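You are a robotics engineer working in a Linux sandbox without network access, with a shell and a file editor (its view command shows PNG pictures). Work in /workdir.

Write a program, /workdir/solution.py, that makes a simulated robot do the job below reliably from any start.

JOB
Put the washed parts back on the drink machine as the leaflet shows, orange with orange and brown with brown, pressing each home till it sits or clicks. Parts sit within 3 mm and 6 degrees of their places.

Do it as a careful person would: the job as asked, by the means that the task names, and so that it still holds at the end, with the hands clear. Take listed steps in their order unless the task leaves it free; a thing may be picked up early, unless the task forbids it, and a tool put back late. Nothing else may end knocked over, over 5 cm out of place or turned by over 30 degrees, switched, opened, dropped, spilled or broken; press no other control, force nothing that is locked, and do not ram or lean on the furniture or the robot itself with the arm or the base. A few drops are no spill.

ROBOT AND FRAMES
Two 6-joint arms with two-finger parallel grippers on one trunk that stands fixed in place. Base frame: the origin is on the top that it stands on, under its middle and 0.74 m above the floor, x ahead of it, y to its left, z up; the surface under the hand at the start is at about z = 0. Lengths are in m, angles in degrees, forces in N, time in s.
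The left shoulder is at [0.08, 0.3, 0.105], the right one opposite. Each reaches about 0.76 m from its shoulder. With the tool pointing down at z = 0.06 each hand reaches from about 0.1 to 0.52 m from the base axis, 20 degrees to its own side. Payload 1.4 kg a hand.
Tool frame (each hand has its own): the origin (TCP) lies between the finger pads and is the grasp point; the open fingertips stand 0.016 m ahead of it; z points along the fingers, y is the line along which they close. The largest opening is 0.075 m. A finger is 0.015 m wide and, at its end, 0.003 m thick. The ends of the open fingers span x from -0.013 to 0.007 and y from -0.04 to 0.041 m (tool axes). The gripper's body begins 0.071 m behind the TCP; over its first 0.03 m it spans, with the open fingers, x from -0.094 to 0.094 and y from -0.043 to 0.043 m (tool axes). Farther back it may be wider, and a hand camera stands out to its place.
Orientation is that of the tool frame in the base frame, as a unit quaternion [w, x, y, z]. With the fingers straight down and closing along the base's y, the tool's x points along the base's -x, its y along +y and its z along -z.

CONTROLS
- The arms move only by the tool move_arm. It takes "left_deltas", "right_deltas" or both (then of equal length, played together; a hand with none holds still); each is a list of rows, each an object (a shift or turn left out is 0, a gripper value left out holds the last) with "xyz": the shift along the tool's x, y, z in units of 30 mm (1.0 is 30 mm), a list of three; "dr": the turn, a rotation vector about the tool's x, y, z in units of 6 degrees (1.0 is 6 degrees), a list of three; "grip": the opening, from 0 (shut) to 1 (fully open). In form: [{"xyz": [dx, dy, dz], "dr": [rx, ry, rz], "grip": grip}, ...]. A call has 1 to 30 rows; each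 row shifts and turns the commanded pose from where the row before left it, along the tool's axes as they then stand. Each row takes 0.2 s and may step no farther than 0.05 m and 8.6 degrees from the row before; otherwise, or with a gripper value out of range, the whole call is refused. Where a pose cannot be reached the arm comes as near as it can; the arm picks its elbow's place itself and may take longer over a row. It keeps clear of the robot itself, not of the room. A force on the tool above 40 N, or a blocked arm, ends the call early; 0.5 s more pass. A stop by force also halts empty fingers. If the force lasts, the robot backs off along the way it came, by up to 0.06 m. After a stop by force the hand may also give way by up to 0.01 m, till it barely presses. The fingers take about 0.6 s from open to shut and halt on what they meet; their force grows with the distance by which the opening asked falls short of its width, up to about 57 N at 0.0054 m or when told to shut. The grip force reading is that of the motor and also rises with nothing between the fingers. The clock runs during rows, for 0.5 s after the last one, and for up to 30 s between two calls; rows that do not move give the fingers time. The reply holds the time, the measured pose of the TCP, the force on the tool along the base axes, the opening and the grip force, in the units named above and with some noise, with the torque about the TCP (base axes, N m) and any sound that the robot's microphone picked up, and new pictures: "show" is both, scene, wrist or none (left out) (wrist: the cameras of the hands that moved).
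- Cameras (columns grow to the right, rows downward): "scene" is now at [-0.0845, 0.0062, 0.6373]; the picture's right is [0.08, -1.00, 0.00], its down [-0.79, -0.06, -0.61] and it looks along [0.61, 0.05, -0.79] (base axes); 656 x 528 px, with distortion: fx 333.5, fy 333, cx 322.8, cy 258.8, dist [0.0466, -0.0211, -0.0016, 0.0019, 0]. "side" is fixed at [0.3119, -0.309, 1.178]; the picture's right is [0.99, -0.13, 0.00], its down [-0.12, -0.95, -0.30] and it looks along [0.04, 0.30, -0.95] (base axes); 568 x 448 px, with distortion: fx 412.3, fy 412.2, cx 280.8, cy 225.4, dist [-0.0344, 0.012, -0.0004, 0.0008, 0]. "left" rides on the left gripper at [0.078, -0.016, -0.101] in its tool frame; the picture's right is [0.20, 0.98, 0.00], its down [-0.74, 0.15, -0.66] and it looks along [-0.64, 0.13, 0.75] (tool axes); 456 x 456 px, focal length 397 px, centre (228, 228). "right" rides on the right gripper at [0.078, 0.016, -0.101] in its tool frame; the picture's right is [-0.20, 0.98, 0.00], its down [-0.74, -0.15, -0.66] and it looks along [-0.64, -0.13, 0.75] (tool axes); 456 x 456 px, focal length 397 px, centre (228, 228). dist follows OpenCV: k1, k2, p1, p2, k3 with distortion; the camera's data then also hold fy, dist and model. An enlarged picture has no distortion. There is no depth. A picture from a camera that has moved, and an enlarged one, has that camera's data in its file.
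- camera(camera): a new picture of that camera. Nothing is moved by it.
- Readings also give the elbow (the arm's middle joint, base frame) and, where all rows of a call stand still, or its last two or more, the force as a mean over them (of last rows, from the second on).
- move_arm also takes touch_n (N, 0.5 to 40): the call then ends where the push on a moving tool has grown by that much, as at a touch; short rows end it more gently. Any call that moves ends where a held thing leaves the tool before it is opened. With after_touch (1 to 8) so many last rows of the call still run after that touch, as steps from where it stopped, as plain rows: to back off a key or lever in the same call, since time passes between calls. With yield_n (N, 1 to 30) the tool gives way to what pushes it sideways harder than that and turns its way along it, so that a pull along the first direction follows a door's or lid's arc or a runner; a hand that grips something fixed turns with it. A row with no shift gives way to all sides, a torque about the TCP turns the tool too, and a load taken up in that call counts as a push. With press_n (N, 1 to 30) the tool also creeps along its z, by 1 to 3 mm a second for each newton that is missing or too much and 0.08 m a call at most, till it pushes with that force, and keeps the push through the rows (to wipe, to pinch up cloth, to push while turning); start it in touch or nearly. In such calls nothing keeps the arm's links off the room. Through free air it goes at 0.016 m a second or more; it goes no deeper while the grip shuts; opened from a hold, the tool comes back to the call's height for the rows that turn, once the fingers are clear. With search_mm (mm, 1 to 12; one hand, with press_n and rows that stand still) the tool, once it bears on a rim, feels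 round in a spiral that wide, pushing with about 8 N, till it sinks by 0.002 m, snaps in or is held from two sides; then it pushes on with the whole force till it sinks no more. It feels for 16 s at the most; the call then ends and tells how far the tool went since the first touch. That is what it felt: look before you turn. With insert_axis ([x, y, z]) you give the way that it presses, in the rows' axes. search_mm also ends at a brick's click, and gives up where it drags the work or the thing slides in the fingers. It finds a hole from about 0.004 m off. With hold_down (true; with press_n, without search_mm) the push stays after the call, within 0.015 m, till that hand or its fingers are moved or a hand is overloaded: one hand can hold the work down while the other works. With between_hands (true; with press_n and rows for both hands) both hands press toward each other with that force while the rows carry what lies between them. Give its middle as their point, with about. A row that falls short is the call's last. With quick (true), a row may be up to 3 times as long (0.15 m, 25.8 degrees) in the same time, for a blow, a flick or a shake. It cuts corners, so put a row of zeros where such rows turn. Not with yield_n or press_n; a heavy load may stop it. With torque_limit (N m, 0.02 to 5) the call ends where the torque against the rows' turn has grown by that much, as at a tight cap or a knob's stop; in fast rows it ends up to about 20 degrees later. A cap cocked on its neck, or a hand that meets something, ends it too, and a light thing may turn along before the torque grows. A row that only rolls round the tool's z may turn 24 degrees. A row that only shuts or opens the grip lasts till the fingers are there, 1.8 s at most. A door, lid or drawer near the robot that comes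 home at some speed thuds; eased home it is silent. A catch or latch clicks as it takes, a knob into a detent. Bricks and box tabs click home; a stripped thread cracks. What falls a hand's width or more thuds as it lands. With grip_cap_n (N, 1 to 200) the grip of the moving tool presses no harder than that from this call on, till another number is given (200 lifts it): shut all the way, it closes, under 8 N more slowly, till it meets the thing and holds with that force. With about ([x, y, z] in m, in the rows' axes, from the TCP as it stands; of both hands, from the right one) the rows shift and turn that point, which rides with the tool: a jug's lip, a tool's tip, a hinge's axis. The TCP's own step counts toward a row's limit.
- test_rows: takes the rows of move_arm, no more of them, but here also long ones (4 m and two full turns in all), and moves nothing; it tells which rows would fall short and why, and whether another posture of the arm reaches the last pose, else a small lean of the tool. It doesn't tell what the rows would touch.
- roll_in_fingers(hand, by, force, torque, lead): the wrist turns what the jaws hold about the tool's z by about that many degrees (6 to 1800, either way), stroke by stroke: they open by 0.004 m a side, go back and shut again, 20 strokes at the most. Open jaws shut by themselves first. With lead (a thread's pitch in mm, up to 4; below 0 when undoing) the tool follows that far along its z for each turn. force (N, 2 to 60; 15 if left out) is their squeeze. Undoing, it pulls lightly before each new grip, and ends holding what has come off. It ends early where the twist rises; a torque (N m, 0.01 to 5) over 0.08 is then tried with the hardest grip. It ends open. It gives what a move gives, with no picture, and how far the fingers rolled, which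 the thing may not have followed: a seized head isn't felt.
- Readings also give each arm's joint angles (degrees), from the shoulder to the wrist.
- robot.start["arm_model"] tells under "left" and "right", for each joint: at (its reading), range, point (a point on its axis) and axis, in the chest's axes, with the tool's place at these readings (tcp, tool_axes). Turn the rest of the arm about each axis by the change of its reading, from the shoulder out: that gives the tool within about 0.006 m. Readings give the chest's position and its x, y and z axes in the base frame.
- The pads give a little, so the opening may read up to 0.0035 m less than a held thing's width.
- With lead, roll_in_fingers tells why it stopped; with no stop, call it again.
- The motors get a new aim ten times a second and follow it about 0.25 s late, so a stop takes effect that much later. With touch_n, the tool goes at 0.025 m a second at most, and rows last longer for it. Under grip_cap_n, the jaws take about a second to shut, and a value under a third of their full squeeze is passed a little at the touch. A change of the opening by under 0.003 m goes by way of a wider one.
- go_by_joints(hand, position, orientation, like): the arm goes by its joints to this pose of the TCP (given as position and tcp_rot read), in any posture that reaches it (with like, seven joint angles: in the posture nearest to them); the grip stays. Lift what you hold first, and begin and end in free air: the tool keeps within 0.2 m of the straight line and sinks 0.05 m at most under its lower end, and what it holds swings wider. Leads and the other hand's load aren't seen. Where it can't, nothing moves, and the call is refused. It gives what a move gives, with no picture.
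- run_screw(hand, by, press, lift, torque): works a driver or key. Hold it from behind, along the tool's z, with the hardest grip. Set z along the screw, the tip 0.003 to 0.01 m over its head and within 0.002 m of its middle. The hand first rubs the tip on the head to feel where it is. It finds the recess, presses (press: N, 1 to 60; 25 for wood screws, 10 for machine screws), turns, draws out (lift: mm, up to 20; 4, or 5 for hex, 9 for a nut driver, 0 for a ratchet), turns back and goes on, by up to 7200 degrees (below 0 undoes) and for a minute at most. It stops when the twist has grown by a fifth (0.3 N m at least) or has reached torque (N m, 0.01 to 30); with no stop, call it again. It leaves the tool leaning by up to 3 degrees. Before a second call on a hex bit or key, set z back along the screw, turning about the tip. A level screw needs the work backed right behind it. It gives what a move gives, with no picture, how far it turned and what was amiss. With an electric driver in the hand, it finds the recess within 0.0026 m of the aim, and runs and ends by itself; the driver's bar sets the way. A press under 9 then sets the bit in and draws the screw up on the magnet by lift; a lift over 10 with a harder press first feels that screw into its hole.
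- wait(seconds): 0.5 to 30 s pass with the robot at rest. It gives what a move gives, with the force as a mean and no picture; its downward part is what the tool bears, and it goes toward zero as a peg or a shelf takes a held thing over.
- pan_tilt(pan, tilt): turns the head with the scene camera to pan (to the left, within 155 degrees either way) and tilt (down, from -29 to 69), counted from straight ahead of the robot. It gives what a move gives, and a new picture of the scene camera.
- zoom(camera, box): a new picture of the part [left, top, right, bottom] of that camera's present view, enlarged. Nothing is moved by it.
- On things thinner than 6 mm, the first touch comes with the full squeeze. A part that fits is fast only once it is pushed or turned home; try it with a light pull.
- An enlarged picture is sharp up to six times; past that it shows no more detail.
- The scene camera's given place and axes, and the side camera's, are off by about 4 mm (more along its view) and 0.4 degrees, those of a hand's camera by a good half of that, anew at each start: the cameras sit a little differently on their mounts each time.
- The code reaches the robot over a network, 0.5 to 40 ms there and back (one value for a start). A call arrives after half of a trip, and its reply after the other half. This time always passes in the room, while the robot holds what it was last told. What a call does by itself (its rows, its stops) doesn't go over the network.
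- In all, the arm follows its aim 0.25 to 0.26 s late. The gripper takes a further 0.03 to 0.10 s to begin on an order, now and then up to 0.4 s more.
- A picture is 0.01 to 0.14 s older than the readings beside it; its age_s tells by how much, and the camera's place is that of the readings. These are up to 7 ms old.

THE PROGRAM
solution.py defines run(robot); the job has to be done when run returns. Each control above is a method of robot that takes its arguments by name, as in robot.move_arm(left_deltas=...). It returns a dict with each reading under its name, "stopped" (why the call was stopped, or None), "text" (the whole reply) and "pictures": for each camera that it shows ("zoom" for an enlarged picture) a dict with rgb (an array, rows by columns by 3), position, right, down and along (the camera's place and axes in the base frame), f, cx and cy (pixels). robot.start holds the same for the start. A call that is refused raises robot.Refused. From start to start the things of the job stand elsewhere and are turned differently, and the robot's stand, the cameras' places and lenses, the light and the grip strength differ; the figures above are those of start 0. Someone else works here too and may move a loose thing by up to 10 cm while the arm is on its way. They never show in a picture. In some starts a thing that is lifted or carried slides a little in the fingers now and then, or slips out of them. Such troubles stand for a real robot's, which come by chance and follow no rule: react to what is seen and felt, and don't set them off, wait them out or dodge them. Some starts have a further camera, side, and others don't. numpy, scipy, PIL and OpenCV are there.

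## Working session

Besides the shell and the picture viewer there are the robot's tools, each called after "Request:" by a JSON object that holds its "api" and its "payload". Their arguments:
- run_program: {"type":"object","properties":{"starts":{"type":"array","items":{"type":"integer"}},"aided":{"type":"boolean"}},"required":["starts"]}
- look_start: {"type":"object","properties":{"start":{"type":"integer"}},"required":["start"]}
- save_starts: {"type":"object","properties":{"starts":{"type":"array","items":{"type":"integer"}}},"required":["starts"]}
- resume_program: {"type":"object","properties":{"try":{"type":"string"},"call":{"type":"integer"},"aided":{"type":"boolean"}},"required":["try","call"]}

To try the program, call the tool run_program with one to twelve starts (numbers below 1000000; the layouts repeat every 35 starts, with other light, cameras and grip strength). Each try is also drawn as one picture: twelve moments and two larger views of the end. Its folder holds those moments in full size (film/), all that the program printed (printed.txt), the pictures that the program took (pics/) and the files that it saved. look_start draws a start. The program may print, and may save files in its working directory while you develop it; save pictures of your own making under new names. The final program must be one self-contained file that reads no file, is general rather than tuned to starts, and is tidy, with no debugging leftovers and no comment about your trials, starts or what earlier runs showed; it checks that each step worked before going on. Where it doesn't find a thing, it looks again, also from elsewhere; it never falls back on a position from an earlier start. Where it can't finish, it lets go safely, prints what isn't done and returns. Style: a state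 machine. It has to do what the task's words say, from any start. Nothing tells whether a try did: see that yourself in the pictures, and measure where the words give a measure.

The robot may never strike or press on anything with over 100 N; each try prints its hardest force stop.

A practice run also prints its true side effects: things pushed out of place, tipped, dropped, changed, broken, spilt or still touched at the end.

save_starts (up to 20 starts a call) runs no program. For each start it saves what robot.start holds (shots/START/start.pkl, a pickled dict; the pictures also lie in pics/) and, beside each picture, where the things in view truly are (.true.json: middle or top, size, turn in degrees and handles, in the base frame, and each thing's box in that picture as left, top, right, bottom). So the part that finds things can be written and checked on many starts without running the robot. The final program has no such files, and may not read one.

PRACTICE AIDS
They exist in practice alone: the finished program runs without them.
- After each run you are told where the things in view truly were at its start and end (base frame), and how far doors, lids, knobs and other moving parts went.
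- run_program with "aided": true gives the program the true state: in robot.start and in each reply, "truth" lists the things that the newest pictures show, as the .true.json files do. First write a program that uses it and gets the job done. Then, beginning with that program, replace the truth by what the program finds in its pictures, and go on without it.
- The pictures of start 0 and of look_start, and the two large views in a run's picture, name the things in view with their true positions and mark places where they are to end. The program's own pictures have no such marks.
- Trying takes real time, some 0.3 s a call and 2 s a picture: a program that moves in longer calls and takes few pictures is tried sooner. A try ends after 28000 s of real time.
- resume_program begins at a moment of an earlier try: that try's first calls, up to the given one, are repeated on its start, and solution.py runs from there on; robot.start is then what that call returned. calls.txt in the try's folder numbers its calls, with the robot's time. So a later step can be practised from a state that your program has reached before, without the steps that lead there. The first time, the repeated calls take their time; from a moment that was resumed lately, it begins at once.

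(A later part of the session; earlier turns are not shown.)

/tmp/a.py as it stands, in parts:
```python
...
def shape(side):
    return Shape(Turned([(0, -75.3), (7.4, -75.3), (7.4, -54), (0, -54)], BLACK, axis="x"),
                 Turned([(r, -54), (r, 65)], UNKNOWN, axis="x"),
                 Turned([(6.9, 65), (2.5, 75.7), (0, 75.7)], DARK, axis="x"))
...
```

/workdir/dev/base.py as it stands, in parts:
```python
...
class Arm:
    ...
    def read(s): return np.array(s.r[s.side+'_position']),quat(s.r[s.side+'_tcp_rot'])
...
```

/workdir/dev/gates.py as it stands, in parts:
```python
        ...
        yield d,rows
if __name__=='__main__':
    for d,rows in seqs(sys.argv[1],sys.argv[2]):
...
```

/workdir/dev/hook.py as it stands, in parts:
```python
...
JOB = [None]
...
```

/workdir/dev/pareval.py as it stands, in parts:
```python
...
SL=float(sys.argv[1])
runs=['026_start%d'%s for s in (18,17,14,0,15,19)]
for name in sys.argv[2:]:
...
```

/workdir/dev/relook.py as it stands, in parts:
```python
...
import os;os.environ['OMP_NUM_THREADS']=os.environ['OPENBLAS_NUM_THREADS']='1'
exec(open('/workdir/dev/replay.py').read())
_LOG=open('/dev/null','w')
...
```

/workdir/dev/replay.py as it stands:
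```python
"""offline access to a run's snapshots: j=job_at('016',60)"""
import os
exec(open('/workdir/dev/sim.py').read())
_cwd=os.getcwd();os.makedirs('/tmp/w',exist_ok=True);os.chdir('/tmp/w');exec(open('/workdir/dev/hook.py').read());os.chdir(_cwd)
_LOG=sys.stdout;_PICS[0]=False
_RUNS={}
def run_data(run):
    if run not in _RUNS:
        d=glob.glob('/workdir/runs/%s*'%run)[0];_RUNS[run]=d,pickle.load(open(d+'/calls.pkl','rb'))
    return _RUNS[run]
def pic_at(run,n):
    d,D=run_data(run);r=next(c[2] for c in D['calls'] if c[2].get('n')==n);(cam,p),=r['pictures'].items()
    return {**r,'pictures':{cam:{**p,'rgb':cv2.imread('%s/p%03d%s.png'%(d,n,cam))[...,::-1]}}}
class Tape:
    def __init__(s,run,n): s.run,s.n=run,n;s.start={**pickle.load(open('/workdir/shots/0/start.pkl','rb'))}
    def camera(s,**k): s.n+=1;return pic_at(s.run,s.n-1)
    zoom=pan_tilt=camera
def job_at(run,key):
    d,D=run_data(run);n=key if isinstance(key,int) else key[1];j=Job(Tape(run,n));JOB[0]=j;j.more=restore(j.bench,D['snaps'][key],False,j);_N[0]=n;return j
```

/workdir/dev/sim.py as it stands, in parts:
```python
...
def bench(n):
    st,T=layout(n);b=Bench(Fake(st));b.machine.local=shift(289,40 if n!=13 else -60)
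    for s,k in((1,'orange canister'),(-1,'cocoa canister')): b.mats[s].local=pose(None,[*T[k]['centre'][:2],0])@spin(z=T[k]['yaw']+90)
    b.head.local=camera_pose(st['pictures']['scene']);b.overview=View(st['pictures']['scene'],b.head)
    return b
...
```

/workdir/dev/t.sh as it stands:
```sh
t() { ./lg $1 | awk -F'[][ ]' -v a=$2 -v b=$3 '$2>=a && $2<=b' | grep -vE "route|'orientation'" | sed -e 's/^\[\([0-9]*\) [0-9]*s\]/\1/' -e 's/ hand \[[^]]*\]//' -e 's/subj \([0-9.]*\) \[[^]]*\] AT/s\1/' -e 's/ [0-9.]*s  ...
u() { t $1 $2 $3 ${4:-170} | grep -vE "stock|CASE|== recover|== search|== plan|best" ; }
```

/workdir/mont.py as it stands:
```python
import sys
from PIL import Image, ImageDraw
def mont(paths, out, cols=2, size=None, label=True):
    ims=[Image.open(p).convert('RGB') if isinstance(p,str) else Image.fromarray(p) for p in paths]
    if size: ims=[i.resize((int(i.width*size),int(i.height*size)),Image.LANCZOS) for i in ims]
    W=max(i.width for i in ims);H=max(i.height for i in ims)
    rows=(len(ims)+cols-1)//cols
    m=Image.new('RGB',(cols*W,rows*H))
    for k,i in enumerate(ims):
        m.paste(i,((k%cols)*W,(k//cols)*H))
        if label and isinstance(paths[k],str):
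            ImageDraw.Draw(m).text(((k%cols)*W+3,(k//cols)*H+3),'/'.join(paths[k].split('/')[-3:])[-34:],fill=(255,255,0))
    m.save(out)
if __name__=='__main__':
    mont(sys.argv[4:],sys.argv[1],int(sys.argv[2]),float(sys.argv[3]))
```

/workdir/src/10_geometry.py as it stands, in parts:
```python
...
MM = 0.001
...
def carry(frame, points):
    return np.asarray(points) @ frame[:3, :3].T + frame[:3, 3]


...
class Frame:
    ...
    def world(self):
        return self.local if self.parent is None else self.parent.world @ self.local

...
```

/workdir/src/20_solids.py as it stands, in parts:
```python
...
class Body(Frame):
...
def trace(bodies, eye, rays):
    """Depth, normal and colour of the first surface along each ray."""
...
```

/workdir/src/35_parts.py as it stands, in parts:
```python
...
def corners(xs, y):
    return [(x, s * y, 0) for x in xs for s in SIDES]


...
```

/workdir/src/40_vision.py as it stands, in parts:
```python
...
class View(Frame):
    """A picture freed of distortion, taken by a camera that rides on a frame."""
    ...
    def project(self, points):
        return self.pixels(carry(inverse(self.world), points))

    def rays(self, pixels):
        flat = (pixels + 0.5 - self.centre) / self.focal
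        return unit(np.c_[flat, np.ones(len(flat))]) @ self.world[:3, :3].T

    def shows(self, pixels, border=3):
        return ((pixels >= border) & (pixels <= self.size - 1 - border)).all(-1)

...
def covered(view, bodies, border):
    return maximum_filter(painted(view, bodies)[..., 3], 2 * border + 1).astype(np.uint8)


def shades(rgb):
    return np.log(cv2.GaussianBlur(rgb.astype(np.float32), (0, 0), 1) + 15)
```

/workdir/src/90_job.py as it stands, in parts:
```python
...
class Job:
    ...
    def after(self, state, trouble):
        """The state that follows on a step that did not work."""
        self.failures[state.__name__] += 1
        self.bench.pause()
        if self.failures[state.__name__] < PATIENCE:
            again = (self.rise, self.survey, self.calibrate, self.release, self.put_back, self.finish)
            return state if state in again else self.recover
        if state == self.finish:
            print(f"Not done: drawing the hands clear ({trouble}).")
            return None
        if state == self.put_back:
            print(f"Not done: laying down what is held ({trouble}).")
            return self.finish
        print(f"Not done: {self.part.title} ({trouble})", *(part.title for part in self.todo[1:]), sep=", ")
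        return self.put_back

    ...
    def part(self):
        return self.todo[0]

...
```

View /workdir/start0/pics/000_scene.png

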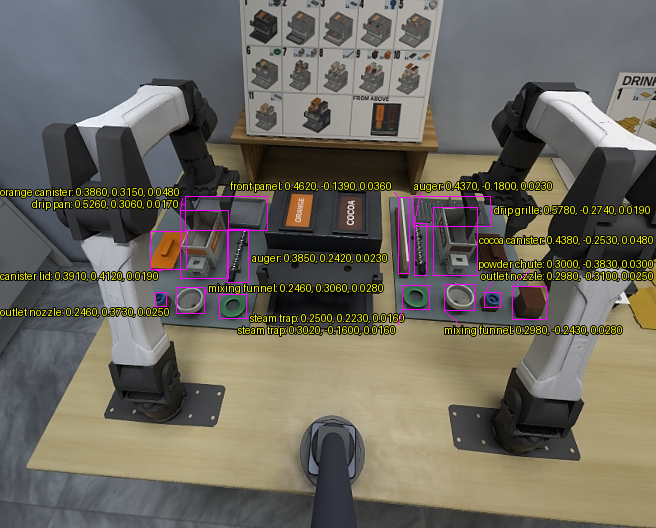

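```bash
cd /workdir; cat > dev/novel.py <<'E'
exec(open('/workdir/dev/replay.py').read())
import re
def prepare(run,j):
    d,D=run_data(run);b=j.bench
    n=[c[2]['n'] for c in D['calls'] if c[0]=='pan_tilt'][-1]
    b.overview=View(pic_at(run,n)['pictures']['scene'],b.head)
    k=next(k for k,v in D['snaps'].items() if isinstance(k,int) and pickle.loads(v)['more'].get('state')=='calibrate')
    if run not in STOOD:
        j0=job_at(run,k);STOOD[run]=[p.world for p in j0.bench.parts];JOB[0]=j
    b.stood={p:Body(p.name,p.shape,w) for p,w in zip(b.parts,STOOD[run])}
STOOD={}
def change_map(b,part,pic):
    first=b.overview;now=shades(View(pic,b.head).rgb)
    bs=[cv2.inpaint(first.rgb.astype(np.uint8),covered(first,g,5),3,cv2.INPAINT_TELEA) for g in ([b.stood[part]],list(b.stood.values()))]
    return np.min([abs(now-shades(x)).max(2) for x in bs],0)
def own_pixels(b,part):
    view=b.overview;corners=view.project(carry(part.world,part.shape.bounds))
    pixels=np.array(list(product(*np.linspace(corners.min(0)-8,corners.max(0)+8,36).T)));pixels=pixels[view.shows(pixels)]
    depth,alone=(trace(x,view.world[:3,3],view.rays(pixels))[0] for x in (b.scene,[part]))
    return pixels[alone==depth].round().astype(int)
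if __name__=='__main__':
  for s in (0,13,14,15,16,17,18,19):
    run='026_start%d'%s;d,D=run_data(run);seen=set()
    plans=sorted(k for k,v in D['snaps'].items() if isinstance(k,int) and pickle.loads(v)['more'].get('state') in('plan','search','recover','put_back'))
    for key in [k for k in D['snaps'] if isinstance(k,tuple) and k[0]=='case']:
        n=key[1];m=pickle.loads(D['snaps'][key])['more'];k=next((k for k in plans if k>n),None)
        if k is None or pickle.loads(D['snaps'][k])['more']['state']!='plan' or not m['truth']: continue
        j=job_at(run,k);b=j.bench;p=b.parts[m['subject']]
        tag=(p.title,tuple((p.middle/.008).round()))
        if tag in seen: continue
        seen.add(tag);prepare(run,j)
        c=change_map(b,p,pic_at(run,n)['pictures']['scene']);px=own_pixels(b,p);v=c[px[:,1],px[:,0]]
        off=min(np.linalg.norm(p.middle-t['centre']) for t in m['truth'])/MM
        print(s,n,p.title,'off %.0f'%off,'FALSE' if off>14 else '','n',len(v),*['%.2f'%(v>t).mean() for t in (.06,.1,.15,.25)] if len(v) else [],flush=True)
E
time python3 dev/novel.py 2>&1 | tail -100
```

```text
0 186 left nozzle off 1  n 154 1.00 1.00 1.00 0.99
0 341 right funnel off 12  n 258 1.00 0.93 0.87 0.65
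0 456 right trap off 1  n 269 1.00 1.00 1.00 0.92
0 733 right canister off 218 FALSE n 621 0.54 0.28 0.18 0.13
0 759 right canister off 209 FALSE n 643 0.22 0.19 0.16 0.12
0 775 right canister off 700 FALSE n 762 0.24 0.19 0.14 0.08
0 799 right canister off 225 FALSE n 638 0.50 0.24 0.17 0.12
0 819 right canister off 699 FALSE n 651 0.27 0.20 0.16 0.11
0 989 left chute off 3  n 527 0.74 0.71 0.69 0.67
0 1095 panel off 154 FALSE n 176 0.87 0.84 0.77 0.52
0 1111 panel off 151 FALSE n 178 0.87 0.85 0.78 0.53
13 35 pan off 2  n 475 0.95 0.88 0.82 0.55
13 59 pan off 421 FALSE n 432 0.98 0.80 0.58 0.21
13 269 left nozzle off 18 FALSE n 94 0.99 0.97 0.87 0.71
13 519 right nozzle off 3  n 143 1.00 1.00 0.99 0.90
13 568 right funnel off 645 FALSE n 405 0.17 0.11 0.09 0.05
13 641 right funnel off 271 FALSE n 126 0.42 0.38 0.37 0.35
13 752 right canister off 3  n 435 0.97 0.85 0.70 0.49
13 852 right auger off 266 FALSE n 133 0.98 0.89 0.69 0.27
13 877 right auger off 687 FALSE n 566 0.16 0.11 0.09 0.05
13 926 right auger off 9  n 125 0.87 0.70 0.60 0.48
13 959 right auger off 175 FALSE n 68 0.28 0.06 0.00 0.00
13 977 right auger off 182 FALSE n 132 0.17 0.02 0.00 0.00
13 1017 right auger off 182 FALSE n 127 0.17 0.06 0.00 0.00
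13 1035 right auger off 182 FALSE n 133 0.20 0.04 0.00 0.00
13 1058 right auger off 174 FALSE n 133 0.86 0.73 0.56 0.32
13 1077 right auger off 173 FALSE n 134 0.93 0.78 0.57 0.29
13 1116 left chute off 10  n 309 1.00 1.00 1.00 1.00
13 1403 right chute off 2  n 10 1.00 1.00 1.00 1.00
13 1472 left lid off 12  n 523 1.00 0.99 0.99 0.97
13 1488 left lid off 3  n 474 1.00 1.00 1.00 1.00
13 1552 right lid off 459 FALSE n 650 0.17 0.15 0.15 0.14
13 1578 right lid off 360 FALSE n 275 0.60 0.47 0.36 0.18
13 1661 right lid off 324 FALSE n 247 0.64 0.47 0.37 0.16
13 1706 right lid off 333 FALSE n 102 0.82 0.69 0.60 0.31
13 1727 right lid off 336 FALSE n 97 0.84 0.70 0.61 0.29
13 1747 right lid off 280 FALSE n 96 0.79 0.62 0.44 0.24
13 1767 right lid off 321 FALSE n 261 0.64 0.51 0.37 0.20
13 1813 right lid off 338 FALSE n 118 0.81 0.73 0.58 0.25
13 1860 panel off 495 FALSE n 86 1.00 1.00 1.00 0.98
14 196 right nozzle off 1  n 145 1.00 1.00 1.00 0.92
14 721 left chute off 5  n 222 0.94 0.91 0.89 0.87
14 735 left chute off 7  n 172 0.92 0.88 0.86 0.83
14 872 right chute off 1  n 421 1.00 1.00 1.00 1.00
15 92 grille off 7  n 314 0.95 0.93 0.92 0.88
15 209 left nozzle off 7  n 114 1.00 1.00 1.00 0.96
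15 237 left nozzle off 7  n 119 1.00 1.00 0.99 0.94
15 739 left auger off 14  n 127 0.83 0.75 0.64 0.54
15 819 right auger off 14 FALSE n 154 0.72 0.55 0.39 0.31
15 1070 right lid off 416 FALSE n 345 1.00 1.00 1.00 1.00
16 35 pan off 4  n 423 0.98 0.96 0.93 0.69
16 241 right nozzle off 5  n 142 1.00 1.00 1.00 1.00
16 272 right nozzle off 5  n 120 1.00 1.00 1.00 1.00
16 372 right funnel off 10  n 244 0.99 0.88 0.69 0.33
16 410 right funnel off 11  n 245 0.99 0.90 0.74 0.37
16 533 right trap off 6  n 232 1.00 1.00 0.99 0.79
16 739 left chute off 3  n 550 0.83 0.76 0.71 0.67
16 833 right chute off 2  n 353 0.96 0.95 0.92 0.86
16 1248 left lid off 5  n 353 0.83 0.83 0.83 0.83
16 1356 panel off 195 FALSE n 117 0.84 0.68 0.45 0.08
16 1372 panel off 197 FALSE n 115 0.84 0.69 0.50 0.10
16 1388 panel off 5  n 417 0.99 0.97 0.95 0.92
16 1405 panel off 3  n 401 1.00 1.00 1.00 0.99
17 35 pan off 6  n 441 0.98 0.96 0.92 0.71
17 257 left funnel off 4  n 283 1.00 0.95 0.91 0.75
17 317 right funnel off 5  n 222 0.99 0.95 0.86 0.60
17 446 left canister off 5  n 461 0.97 0.85 0.70 0.43
17 532 left auger off 8  n 116 1.00 1.00 1.00 0.99
17 614 right auger off 2  n 155 1.00 1.00 1.00 0.97
17 640 right auger off 2  n 154 1.00 1.00 1.00 0.98
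17 657 right auger off 8  n 157 1.00 1.00 0.99 0.94
17 839 right chute off 6  n 345 0.95 0.94 0.92 0.91
17 1020 panel off 190 FALSE n 205 0.85 0.74 0.55 0.22
17 1051 panel off 4  n 303 1.00 1.00 0.97 0.92
18 35 pan off 1  n 452 1.00 0.99 0.94 0.64
18 345 left trap off 1  n 239 1.00 1.00 1.00 0.90
18 406 right trap off 2  n 255 1.00 1.00 1.00 0.69
18 633 left auger off 5  n 205 0.96 0.93 0.87 0.63
18 658 left auger off 5  n 221 0.96 0.94 0.89 0.74
18 734 left auger off 62 FALSE n 168 0.51 0.48 0.46 0.36
18 759 left auger off 460 FALSE n 582 0.00 0.00 0.00 0.00
18 782 left auger off 131 FALSE n 54 1.00 0.85 0.74 0.41
18 802 left auger off 113 FALSE n 214 1.00 0.98 0.93 0.83
18 826 left auger off 130 FALSE n 250 0.98 0.92 0.85 0.62
18 850 left auger off 461 FALSE n 568 0.01 0.00 0.00 0.00
19 113 grille off 60 FALSE n 386 0.68 0.66 0.64 0.59
19 134 grille off 14  n 384 1.00 1.00 1.00 0.96
19 146 grille off 551 FALSE n 12 0.83 0.75 0.75 0.67
19 166 grille off 536 FALSE n 31 0.74 0.55 0.48 0.42
19 186 grille off 453 FALSE n 71 0.77 0.75 0.72 0.66
19 240 left nozzle off 6  n 135 1.00 1.00 0.98 0.88
19 286 left nozzle off 5  n 165 1.00 1.00 1.00 1.00
19 341 right nozzle off 6  n 183 1.00 1.00 1.00 0.99
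19 448 right funnel off 558 FALSE n 460 0.54 0.44 0.40 0.37
19 494 right funnel off 560 FALSE n 364 0.22 0.15 0.15 0.14
19 600 left trap off 5  n 242 1.00 1.00 0.99 0.88
19 1090 left lid off 5  n 372 0.83 0.83 0.82 0.81
real	0m41.743s
user	0m55.356s
sys	0m1.400s
```

```bash
cd /workdir/runs; f(){ ls 026_start$1/v*s.jpg | awk -v n=$2 -F/ '{k=$2; gsub(/[a-z.]/,"",k); if (k+0>n) print k+0, $0}' | sort -n | sed -n "$3p" | cut -d' ' -f2; }; L="$(f 13 59 2) $(f 13 852 1) $(f 13 1058 2) $(f 0 1095 1) $(f 16 1356 2) $(f 17 1020 1) $(f 13 1706 1) $(f 18 802 2) $(f 19 113 2)"; echo $L; cd ..; python3 mont.py pics/m.png 3 0.6 $(for x in $L; do echo runs/$x; done); sed -n 1,200p src/30_shapes.py | grep -n "def mat_shape" -A14
```

```text
026_start13/v067s.jpg 026_start13/v854s.jpg 026_start13/v1067s.jpg 026_start0/v1097s.jpg 026_start16/v1374s.jpg 026_start17/v1022s.jpg 026_start13/v1708s.jpg 026_start18/v836s.jpg 026_start19/v124s.jpg
41:def mat_shape(side):
42-    pieces = [box((-180, 190), (-133 * side, 156.4 * side), (0, 8), SLATE),
43-              box(both(13.3, -140), both(13.3, 57 * side), (8, 28.3), WOOD),
44-              box(both(15.3, -140), both(15.3, -10 * side), (8, 20), WOOD)]
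45-    for x in (-40, 40):
46-        pieces.append(box(both(3.9, x), both(12.2, -73 * side), (8, 15), WOOD))
47-        pieces += [box(both(3.9, x), both(1.9, 10.3 * s - 73 * side), (15, 22.6), WOOD) for s in SIDES]
48-    if side == RIGHT:
49-        pieces += tray(both(106.7, 25), 8.9, (8, 23.5), 5.7, WOOD, 113)
50-    return Shape(*pieces)
51-
52-
53-def pan_shape(side):
54-    return Shape(box(both(47.5), both(95), (0, 3), STEEL), *tray(both(47.5), 95, (0, 17.4), 2.4, STEEL),
55-                 *(box(both(45.1), (84.5 * s, 92.6 * s), (3, 10.2), STEEL) for s in SIDES))
```

View /workdir/pics/m.png

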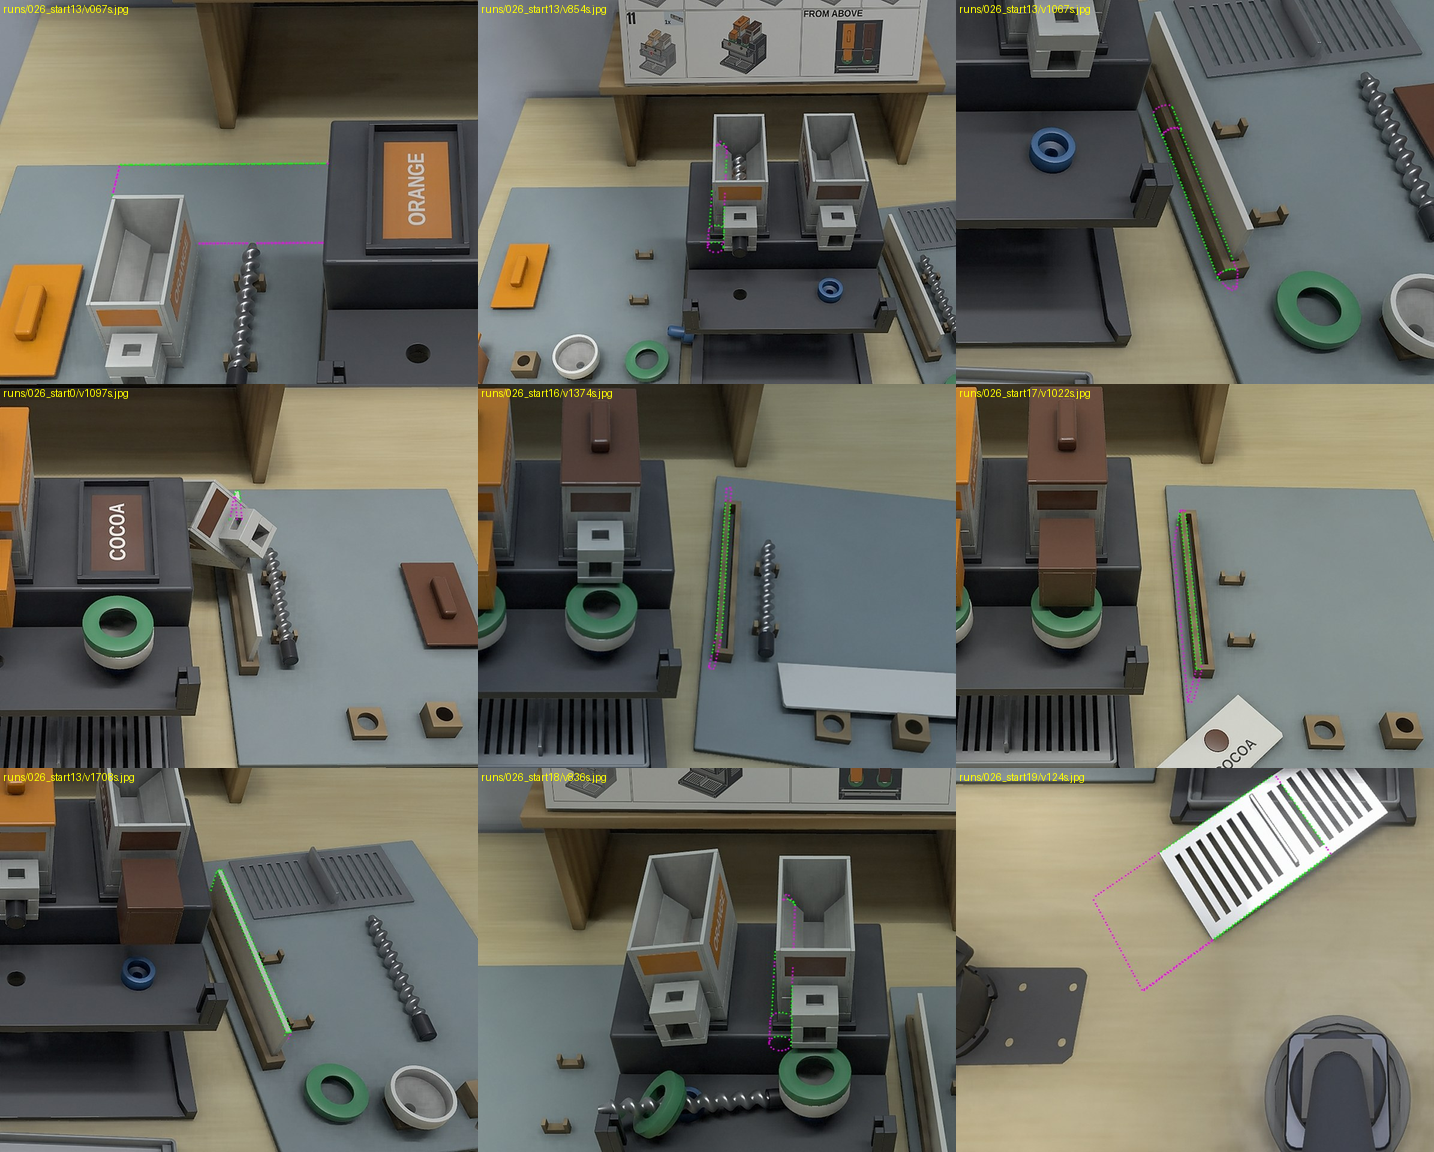

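```bash
cd /workdir; . dev/t.sh; u 026_start14 712 724 260 | head -40; ls runs/026_start14/v7[0-3]*; u 026_start13 1465 1474 260 | head -20;  ls runs/026_start13/v14[5-8]*
```

```text
723 search left chute True 0.60 [-0.1 0.4 0 0 0 0.1] NOW [221 448 30] up [0 0 1] T [-79 355 -170] -92,0 ERR [-1.3 1.7 -0.2]
723 == pick left chute grasp left 2.5 [-14 0 41 0 130 0] 40.8 False False
runs/026_start14/v709.jpg
runs/026_start14/v711.jpg
runs/026_start14/v723s.jpg
runs/026_start14/v725.jpg
1474 search left lid True 0.05 [18.6 -22.7 -0.9 0 0 -11.8] NOW [148 -182 9] up [0 0 1] T [-242 -170 -236] -177,12 ERR [2.1 -3.8 -11.8]
1474 == pick left lid grasp left 3.0 [-21 0 28 0 130 0] 13 False False
runs/026_start13/v1451.jpg
runs/026_start13/v1454.jpg
runs/026_start13/v1457.jpg
runs/026_start13/v1461.jpg
runs/026_start13/v1474s.jpg
runs/026_start13/v1477.jpg
runs/026_start13/v147s.jpg
```

```bash
cd /workdir; . dev/t.sh; u 026_start14 705 765 260 | grep -v "best\|stock\|CASE" | head -40; python3 mont.py pics/m.png 3 0.8 runs/026_start14/v711.jpg runs/026_start14/v725.jpg runs/026_start13/v1461.jpg
```

```text
706 == check right auger
709 r+ 0.65 s0.58 [0.6 0.1 0 0 0 0 ] T [0 0 0] -91,26 ERR [0.4 0.2 0.5] 
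709 == pick left chute grasp left 2.6 [-14 0 41 0 130 0] 40.8 False False
711 l 0.74 subj 0.16 [0.5 0.1 0 0 0 -0.4] T [-79 355 -170] -92,0 ERR [-0.4 0.7 -0.3] 
711 TROUBLE (it is not where it was) [pick]
723 search left chute True 0.60 [-0.1 0.4 0 0 0 0.1] NOW [221 448 30] up [0 0 1] T [-79 355 -170] -92,0 ERR [-1.3 1.7 -0.2]
723 == pick left chute grasp left 2.5 [-14 0 41 0 130 0] 40.8 False False
725 l 0.74 subj 0.16 [1.6 -0.8 -0.8 0 0.1 -0.3] T [-79 355 -170] -92,0 ERR [0.2 0.6 -1.1] 
725 TROUBLE (it is not where it was) [pick]
743 search_all left chute True 0.68 [3.4 5.8 0.7 0.6 2.6 -88.8] NOW [225 453 31] up [-0.04 -0.02 1 ] T [-79 355 -170] -92,0 ERR [2.7 6.7 0.5] [[403.0, 262.0], [531.0, 3
743 == pick left chute grasp left 7.4 [-7 0 44 0 -155 0] 40.8 [41 102 0 0 0 -25] False
745 l 0.63 subj 0.47 [3.1 1.9 -7.3 0.7 0.8 -0.6] T [-79 355 -170] -92,0 ERR [4.2 3.7 -6.9] 
747 TROUBLE (the fingers did not close on it) [pick]
760 search left lid True 0.54 [0.8 0.6 -0.7 0 0 0.1] NOW [364 411 17] up [0 0 1] T [-22 318 -238] -92,0 ERR [-0.7 2 -1.6]
```

View /workdir/pics/m.png

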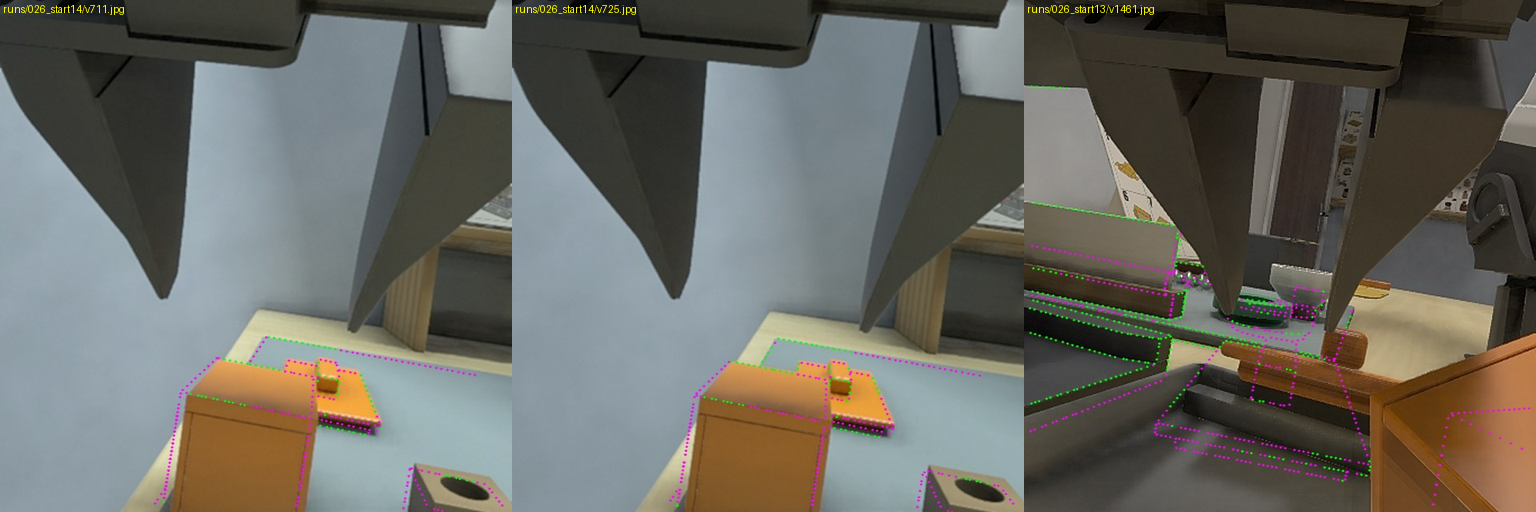

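```bash
cd /workdir; cp -r src old/src_ctx11a; cat dev/sub.py; cat src/10_geometry.py | sed -n 1,144p
```

```text
def sub(p, *pairs):
    p='/workdir/'+p;s=open(p).read()
    for a,b in pairs:
        assert s.count(a)==1,(p,a,s.count(a))
        s=s.replace(a,b)
    open(p,'w').write(s)
def between(p,a,b,new):
    p='/workdir/'+p;s=open(p).read();i=s.index(a);j=s.index(b,i) if b else len(s);open(p,'w').write(s[:i]+new+s[j:])
import re
from collections import Counter
from contextlib import suppress
from dataclasses import dataclass, replace
from itertools import product

import cv2
import numpy as np
from scipy.linalg import block_diag
from scipy.ndimage import maximum_filter
from scipy.sparse.csgraph import dijkstra
from scipy.spatial import ConvexHull
from scipy.spatial.transform import Rotation

MM = 0.001
DEG = np.pi / 180


# --------------------------------------------------------------------------
# Rigid motions
# --------------------------------------------------------------------------

def turn(vector):
    """Rotation matrix of a rotation vector."""
    return cv2.Rodrigues(np.asarray(vector, float).reshape(3, 1))[0]


def turn_vector(matrix):
    return Rotation.from_matrix(matrix).as_rotvec()


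def pose(matrix=None, position=(0, 0, 0)):
    result = np.eye(4)
    if matrix is not None:
        result[:3, :3] = matrix
    result[:3, 3] = position
    return result


def shift(x=0.0, y=0.0, z=0.0):
    """A translation, given in mm."""
    return pose(None, np.array([x, y, z]) * MM)


def spin(x=0.0, y=0.0, z=0.0):
    """A rotation, given as a vector in degrees."""
    return pose(turn(np.array([x, y, z]) * DEG))


def tilt(point, x=0.0, y=0.0):
    """A rotation about a point, given in mm."""
    return shift(*point) @ spin(x, y) @ inverse(shift(*point))


def hand_at(x, y, z, yaw=0.0, pitch=0.0):
    """A pose of the hand, with the fingers pointing down and by the pitch forward."""
    return shift(x, y, z) @ spin(z=yaw) @ spin(y=180 - pitch)


def inverse(frame):
    return pose(frame[:3, :3].T, -frame[:3, :3].T @ frame[:3, 3])


def carry(frame, points):
    return np.asarray(points) @ frame[:3, :3].T + frame[:3, 3]


def carry_each(frames, points):
    return points @ np.swapaxes(frames[..., :3, :3], -1, -2) + frames[..., None, :3, 3]


def motion(twist):
    return pose(turn(twist[3:]), twist[:3])


def difference(a, b):
    """The shift and turn that take pose a to pose b, in a's axes."""
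    between = inverse(a) @ b
    return np.r_[between[:3, 3], turn_vector(between[:3, :3])]


def blend(a, b, share):
    return a @ motion(difference(a, b) * share)


def heading(frame):
    return np.arctan2(frame[1, 0], frame[0, 0]) / DEG


def lean(frame):
    return np.arccos(np.clip(frame[2, 2], -1, 1)) / DEG


def unit(vectors):
    return vectors / np.maximum(np.linalg.norm(vectors, axis=-1, keepdims=True), 1e-12)


def spread(x, y, z, roll, pitch, yaw):
    """The covariance of a pose, from its standard deviations in mm and degrees."""
    return np.diag(np.array([x * MM, y * MM, z * MM, roll * DEG, pitch * DEG, yaw * DEG]) ** 2)


def lying(xy, yaw):
    """The covariance of the pose of something that lies on a level."""
    return spread(xy, xy, 0.05, 0.02, 0.02, yaw)


def adjoint(frames):
    """Takes a small motion in a frame's own axes to the same motion in its parent's."""
    result = np.zeros((*frames.shape[:-2], 6, 6))
    result[..., :3, :3] = result[..., 3:, 3:] = frames[..., :3, :3]
    result[..., :3, 3:] = np.cross(frames[..., :3, 3:], frames[..., :3, :3], axis=-2)
    return result


def seen_from(frame, covariance):
    """The covariance of a pose, for another pose that is fixed to it."""
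    back = adjoint(inverse(frame))
    return back @ covariance @ back.T


class Frame:
    """A pose relative to a parent frame."""

    def __init__(self, local=None, parent=None):
        self.local = np.eye(4) if local is None else local
        self.parent = parent

    @property
    def world(self):
        return self.local if self.parent is None else self.parent.world @ self.local

    def put(self, world):
        self.local = world if self.parent is None else inverse(self.parent.world) @ world

    def attach(self, parent):
        world = self.world
        self.parent = parent
        self.put(world)

    def rides_on(self, other):
        return self is other or (self.parent is not None and self.parent.rides_on(other))
```

```bash
cd /workdir; cat src/70_planning.py; sed -n 60,181p src/20_solids.py
```

```text
# --------------------------------------------------------------------------
# Planning: postures and ways that keep clear of things
# --------------------------------------------------------------------------

LEVERS = np.array([0.4, 0.4, 0.35, 0.25, 0.2, 0.12])
MARGINS = ((24, 0.15), (18, 0.1), (13, 0.05), (9, 0.02), (7, 0.0))


def outline_beads(shape, count=60):
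    """Points that outline a shape, as spheres of no size."""
    points = np.vstack([shape.points, *(piece.core() for piece in shape.turned)])
    chosen, far = [], np.full(len(points), FAR)
    for _ in range(count):
        chosen.append(points[far.argmax()])
        far = np.minimum(far, np.linalg.norm(points - chosen[-1], axis=1))
    return np.c_[chosen, np.zeros(count)]


class Room:
    """The gaps between an arm, with its fingers so far open and perhaps a load, and some bodies."""

    def __init__(self, arm, bodies, opening, load=None):
        self.arm, self.bodies = arm, bodies
        self.hand = hand_beads(arm.eye.local, opening * MM)
        self.bulk = self.hand[self.hand[:, 3] > 10 * MM]
        if load is not None:
            spheres = place_beads(load.local, outline_beads(load.shape))
            self.hand, self.bulk = np.vstack([self.hand, spheres]), np.vstack([self.bulk, spheres])

    def leeway(self, q):
        """Degrees left before the arm refuses a posture, for a joint's sake or the camera's, at the shoulder."""
        read = q - self.arm.offsets.at(q)
        frames = self.arm.chain.links(read)
        apart = np.linalg.norm((frames[-1] @ self.arm.eye.local - frames[1])[..., :3, 3], axis=-1) / MM
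        return np.fmin(self.arm.chain.leeway(read), (apart - 80) / 2.5)

    def gaps(self, q):
        frames = self.arm.chain.links(q)
        spheres = [place_beads(frames[-1], self.hand)] + [place_beads(frames[i], LINK_BEADS[i]) for i in (2, 3)]
        own = carry_each(np.linalg.inv(frames[1]) @ frames[-1], self.bulk[:, :3])
        own[..., 2] -= np.clip(own[..., 2], 0, UPPER_ARM * MM)
        own = (np.linalg.norm(own, axis=-1) - self.bulk[:, 3] - 45 * MM).min(-1)
        return np.minimum(clearance(np.concatenate(spheres, -2), self.bodies), own)

    def strain(self, poses, give=0):
        """How near each pose of the hand comes to a joint's end or to touching; infinite where it gets there."""
        q = self.arm.chain.joints(poses)
        leeway, strain = self.leeway(q) + give / 3, np.full(q.shape[:-1], np.inf)
        able = leeway > 2
        if able.any():
            gaps = self.gaps(q[able]) / MM + give
            strain[able] = np.where(gaps > 1, 6 / (leeway[able] - 1) + 4 / np.maximum(gaps - 0.5, 0.5), np.inf)
        return strain

    def route(self, goal):
        """A path of joint angles to a posture, clear by a margin that shrinks toward tight ends."""
        if self.leeway(goal) < -1:
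            raise Trouble("the pose is out of reach")
        chain, ends = self.arm.chain, np.array([self.arm.q, goal])
        slack, leeway = self.gaps(ends) - 1.5 * MM, min(self.leeway(ends).min() - 1, 4)

        def fits(q):
            near = np.linalg.norm((q[:, None] - ends) * LEVERS, axis=-1)
            wanted = np.minimum((slack + growth * near).min(1), margin * MM)
            return (self.gaps(q) > wanted) & (self.leeway(q) > leeway)

        def passable(a, b):
            return fits(np.linspace(a, b, int(np.linalg.norm((a - b) * LEVERS) / (9 * MM)) + 3)[1:-1]).all()

        random, nodes = np.random.default_rng(0), np.zeros((0, 6))
        exits = [shift(*np.multiply(way, far)) @ tool for tool in chain.tool(ends) for far in (20, 45, 80, 130, 190)
                 for way in ((0, 0, 1), (-0.5, 0, 0.9), (-1, 0, 0.2), (0, 0.7, 0.7), (0, -0.7, 0.7))]
        for margin, growth in MARGINS:
            if passable(*ends):
                return ends
            fresh = chain.joints(np.vstack([exits, scattered(chain, ends, 700, random)]))
            fresh = fresh[self.leeway(fresh) > leeway]
            nodes = np.vstack([ends, np.unique(np.vstack([nodes[2:], fresh[fits(fresh)][:220]]), axis=0)])
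            path = shortest(nodes, passable)
            if path is not None:
                return path
        raise Trouble("no free way was found")


def way_out(arm, hand, width, bodies):
    """Joint angles along a straight way from a pose of the hand to where its fingers are free to open and shut."""
    steps = np.array(list(product((0, 15, 30, 45, 60), (0, 20, 40, 65), (0, 20), (0, 8))))
    lines = np.array([arm.line(shift(-back, 0, up) @ hand @ shift(z=-out) @ spin(y=-pitch), hand)
                      for up, out, back, pitch in steps])
    now, wide, *narrow = (Room(arm, bodies, opening) for opening in (width, WIDEST, 50, 25, 0))
    able = now.leeway(lines).min(1) > min(now.leeway(lines[0, 0]) - 0.5, 2)
    if not able.any():
        raise Trouble("the pose is out of reach")
    lines, steps = lines[able], steps[able]
    along = now.gaps(lines[:, [1, 2, 4, 6]]).min(1) / MM
    clear = np.min([wide.gaps(lines[:, -1]) + 5 * MM, *(room.gaps(lines[:, -1]) for room in narrow)], 0) / MM
    merit = 4 * np.minimum(along, 4) + np.minimum(clear, 16) - np.linalg.norm(steps * [1, 1.3, 1.3, 2], axis=1) / 15
    return lines[merit.argmax()]


def scattered(chain, ends, count, random):
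    """Poses of the hand between two postures, moved some way and mostly up."""
    share = np.clip(random.uniform(-0.3, 1.3, (count, 1)), 0, 1)
    reach = random.uniform(0.015, 0.15, (count, 1))
    steps = (random.normal(size=(count, 6)) * [0.7, 0.7, 0.7, 1.5, 2, 2] + [-0.3, 0, 0.7, 0, -1, 0]) * reach
    tools = chain.tool(ends[0] + share * (ends[1] - ends[0]))
    tools[:, :3, :3] = Rotation.from_rotvec(steps[:, 3:]).as_matrix() @ tools[:, :3, :3]
    tools[:, :3, 3] += steps[:, :3]
    return tools


def shortest(nodes, passable):
    """A way from the first posture to the second by short steps between the others, with corners cut; or None."""
    lengths = np.linalg.norm((nodes[:, None] - nodes) * LEVERS, axis=-1)
    near = lengths.argsort(1).argsort(1) <= np.where(np.arange(len(nodes)) < 2, 25, 10)[:, None]
    lengths, free = np.where(near | near.T, lengths + 5 * lengths ** 2, 0), set()
    for _ in range(200):
        before = dijkstra(lengths, True, 1, return_predecessors=True)[1]
        if before[0] < 0:
            return None
        way = [0]
        while way[-1] != 1:
            way.append(before[way[-1]])
        for i, j in set(zip(way, way[1:])) - free:
            if passable(nodes[i], nodes[j]):
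                free.add((i, j))
            else:
                lengths[i, j] = lengths[j, i] = 0
        if free >= set(zip(way, way[1:])):
            path, kept = nodes[way], [0]
            while kept[-1] < len(path) - 1:
                later = range(len(path) - 1, kept[-1] + 1, -1)
                kept.append(next((i for i in later if passable(path[kept[-1]], path[i])), kept[-1] + 1))
            return path[kept]
    return None
        return carry(self.place, np.linspace(heights.min(), heights.max(), 20)[:, None] * [0, 0, 1])

    def outline(self, eye):
        """The lines along which the sides turn away from the eye."""
        x, y, z = carry(inverse(self.place), eye)
        lines = []
        for (r0, h0), (r1, h1) in zip(self.profile, self.profile[1:]):
            if self.plain or h0 == h1:
                continue
            ratio = (r0 + (r1 - r0) * (z - h0) / (h1 - h0)) / np.hypot(x, y)
            for side in (-1, 1) if abs(ratio) < 1 else ():
                angle = np.arctan2(y, x) + side * np.arccos(ratio)
                ends = [(r * np.cos(angle), r * np.sin(angle), h) for r, h in ((r0, h0), (r1, h1))]
                lines.append(along_line(*carry(self.place, ends)))
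        return lines

    def distance(self, points):
        """How far points lie outside, were the piece filled."""
        local = carry(inverse(self.place), points)
        return (np.c_[np.hypot(local[:, 0], local[:, 1]), local[:, 2], np.ones(len(local))] @ self.sides.T).max(1)

    def cast(self, eye, rays):
        origin, ways = carry(inverse(self.place), eye), rays @ self.place[:3, :3]
        best, normal = np.full(len(rays), FAR), np.zeros((len(rays), 3))
        for (r0, h0), (r1, h1) in zip(self.profile, self.profile[1:]):
            if h0 == h1:
                roots = [(h0 - origin[2]) / ways[:, 2]]
            else:
                slope = (r1 - r0) / (h1 - h0)
                radius = r0 + slope * (origin[2] - h0)
                a = ways[:, 0] ** 2 + ways[:, 1] ** 2 - (slope * ways[:, 2]) ** 2
                b = ways[:, :2] @ origin[:2] - radius * slope * ways[:, 2]
                root = np.sqrt(b * b - a * (origin[:2] @ origin[:2] - radius ** 2))
                roots = [(-b - root) / a, (-b + root) / a]
            for depth in roots:
                point = origin + ways * depth[:, None]
                reach = np.hypot(point[:, 0], point[:, 1])
                within = (reach - r0) * (reach - r1) if h0 == h1 else (point[:, 2] - h0) * (point[:, 2] - h1)
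                hit = (within <= 0) & (depth > 0) & (depth < best)
                best[hit] = depth[hit]
                normal[hit] = np.c_[point[hit, :2] / reach[hit, None] * (h1 - h0), np.full(hit.sum(), r0 - r1)]
        return best, unit(normal) @ self.place[:3, :3].T


class Shape:
    """Some pieces; with a ripple (mm), the edges along x only join crests that lie so far apart."""

    def __init__(self, *pieces, ripple=0.0):
        self.sways = np.linspace(-0.4, 0.4, 5 if ripple else 1) * ripple * MM
        self.blocks = [p for p in pieces if isinstance(p, Block)]
        self.turned = [p for p in pieces if isinstance(p, Turned)]
        self.lines = [line for p in pieces for line in p.lines]
        self.points = np.vstack([np.zeros((0, 3)), *(line[0] for line in self.lines)])
        corners = np.vstack([p.corners for p in pieces])
        self.low, self.high = corners.min(0), corners.max(0)
        self.middle, self.bounds = (self.low + self.high) / 2, np.array(list(product(*zip(self.low, self.high))))
        if self.blocks:
            most = max(len(b.planes) for b in self.blocks)
            self.planes = np.array([np.resize(b.planes, (most, 4)) for b in self.blocks])
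            self.colours = np.array([b.colour for b in self.blocks], float)

    def edges(self, eye):
        lines = self.lines + [line for p in self.turned for line in p.outline(eye)]
        if not lines:
            return np.zeros((0, 3)), np.zeros((0, 3))
        return np.vstack([line[0] for line in lines]), np.vstack([line[1] for line in lines])

    def distance(self, points):
        """How far points lie outside, or a little less."""
        gaps = [piece.distance(points) for piece in self.turned]
        if self.blocks:
            gaps.append((self.planes @ np.vstack([points.T, np.ones(len(points))])).max(1).min(0))
        return np.min(gaps, 0)

    def cast(self, eye, rays):
        """Which rays come near, and the depth, normal and colour of what each meets first."""
        low, high = ((corner - eye)[:, None] / rays.T.copy() for corner in (self.low - MM, self.high + MM))
        near = np.flatnonzero(np.maximum(low, high).min(0) > np.minimum(low, high).max(0, initial=0))
        rays = rays[near]
        depth, normal, colour = np.full(len(near), FAR), np.zeros((len(near), 3)), np.zeros((len(near), 3))
        if self.blocks and len(near):
            slope = self.planes[..., :3] @ rays.T
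            cross = -(self.planes @ [*eye, 1])[..., None] / slope
            entry = np.where(slope < 0, cross, -FAR)
            enter = entry.max(1)
            enter[(enter > np.where(slope >= 0, cross, FAR).min(1)) | (enter <= 0)] = FAR
            rows, first = np.arange(len(near)), enter.argmin(0)
            depth, colour = enter[first, rows], self.colours[first]
            normal = self.planes[first, entry[first, :, rows].argmax(1), :3]
        for piece in self.turned if len(near) else ():
            other, facing = piece.cast(eye, rays)
            hit = other < depth
            depth[hit], normal[hit], colour[hit] = other[hit], facing[hit], piece.colour
        return near, depth, normal, colour


class Body(Frame):
    def __init__(self, name, shape, local=None, parent=None):
        super().__init__(local, parent)
        self.name, self.shape = name, shape
        self.berth = 22 * MM if name in ("arm", "hand", "finger") else 0.0

    @property
    def middle(self):
        return carry(self.world, self.shape.middle)


def trace(bodies, eye, rays):
    """Depth, normal and colour of the first surface along each ray."""
    depth = np.full(len(rays), FAR)
    normal = np.tile([0.0, 0.0, 1.0], (len(rays), 1))
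    colour = np.full((len(rays), 3), -1.0)
    with np.errstate(divide="ignore", invalid="ignore"):
        for body in bodies:
            place = body.world
            near, other, facing, tint = body.shape.cast(carry(inverse(place), eye), rays @ place[:3, :3])
            hit = other < depth[near]
            index = near[hit]
            depth[index], normal[index], colour[index] = other[hit], facing[hit] @ place[:3, :3].T, tint[hit]
    return depth, normal * -np.sign((normal * rays).sum(1))[:, None], colour
```

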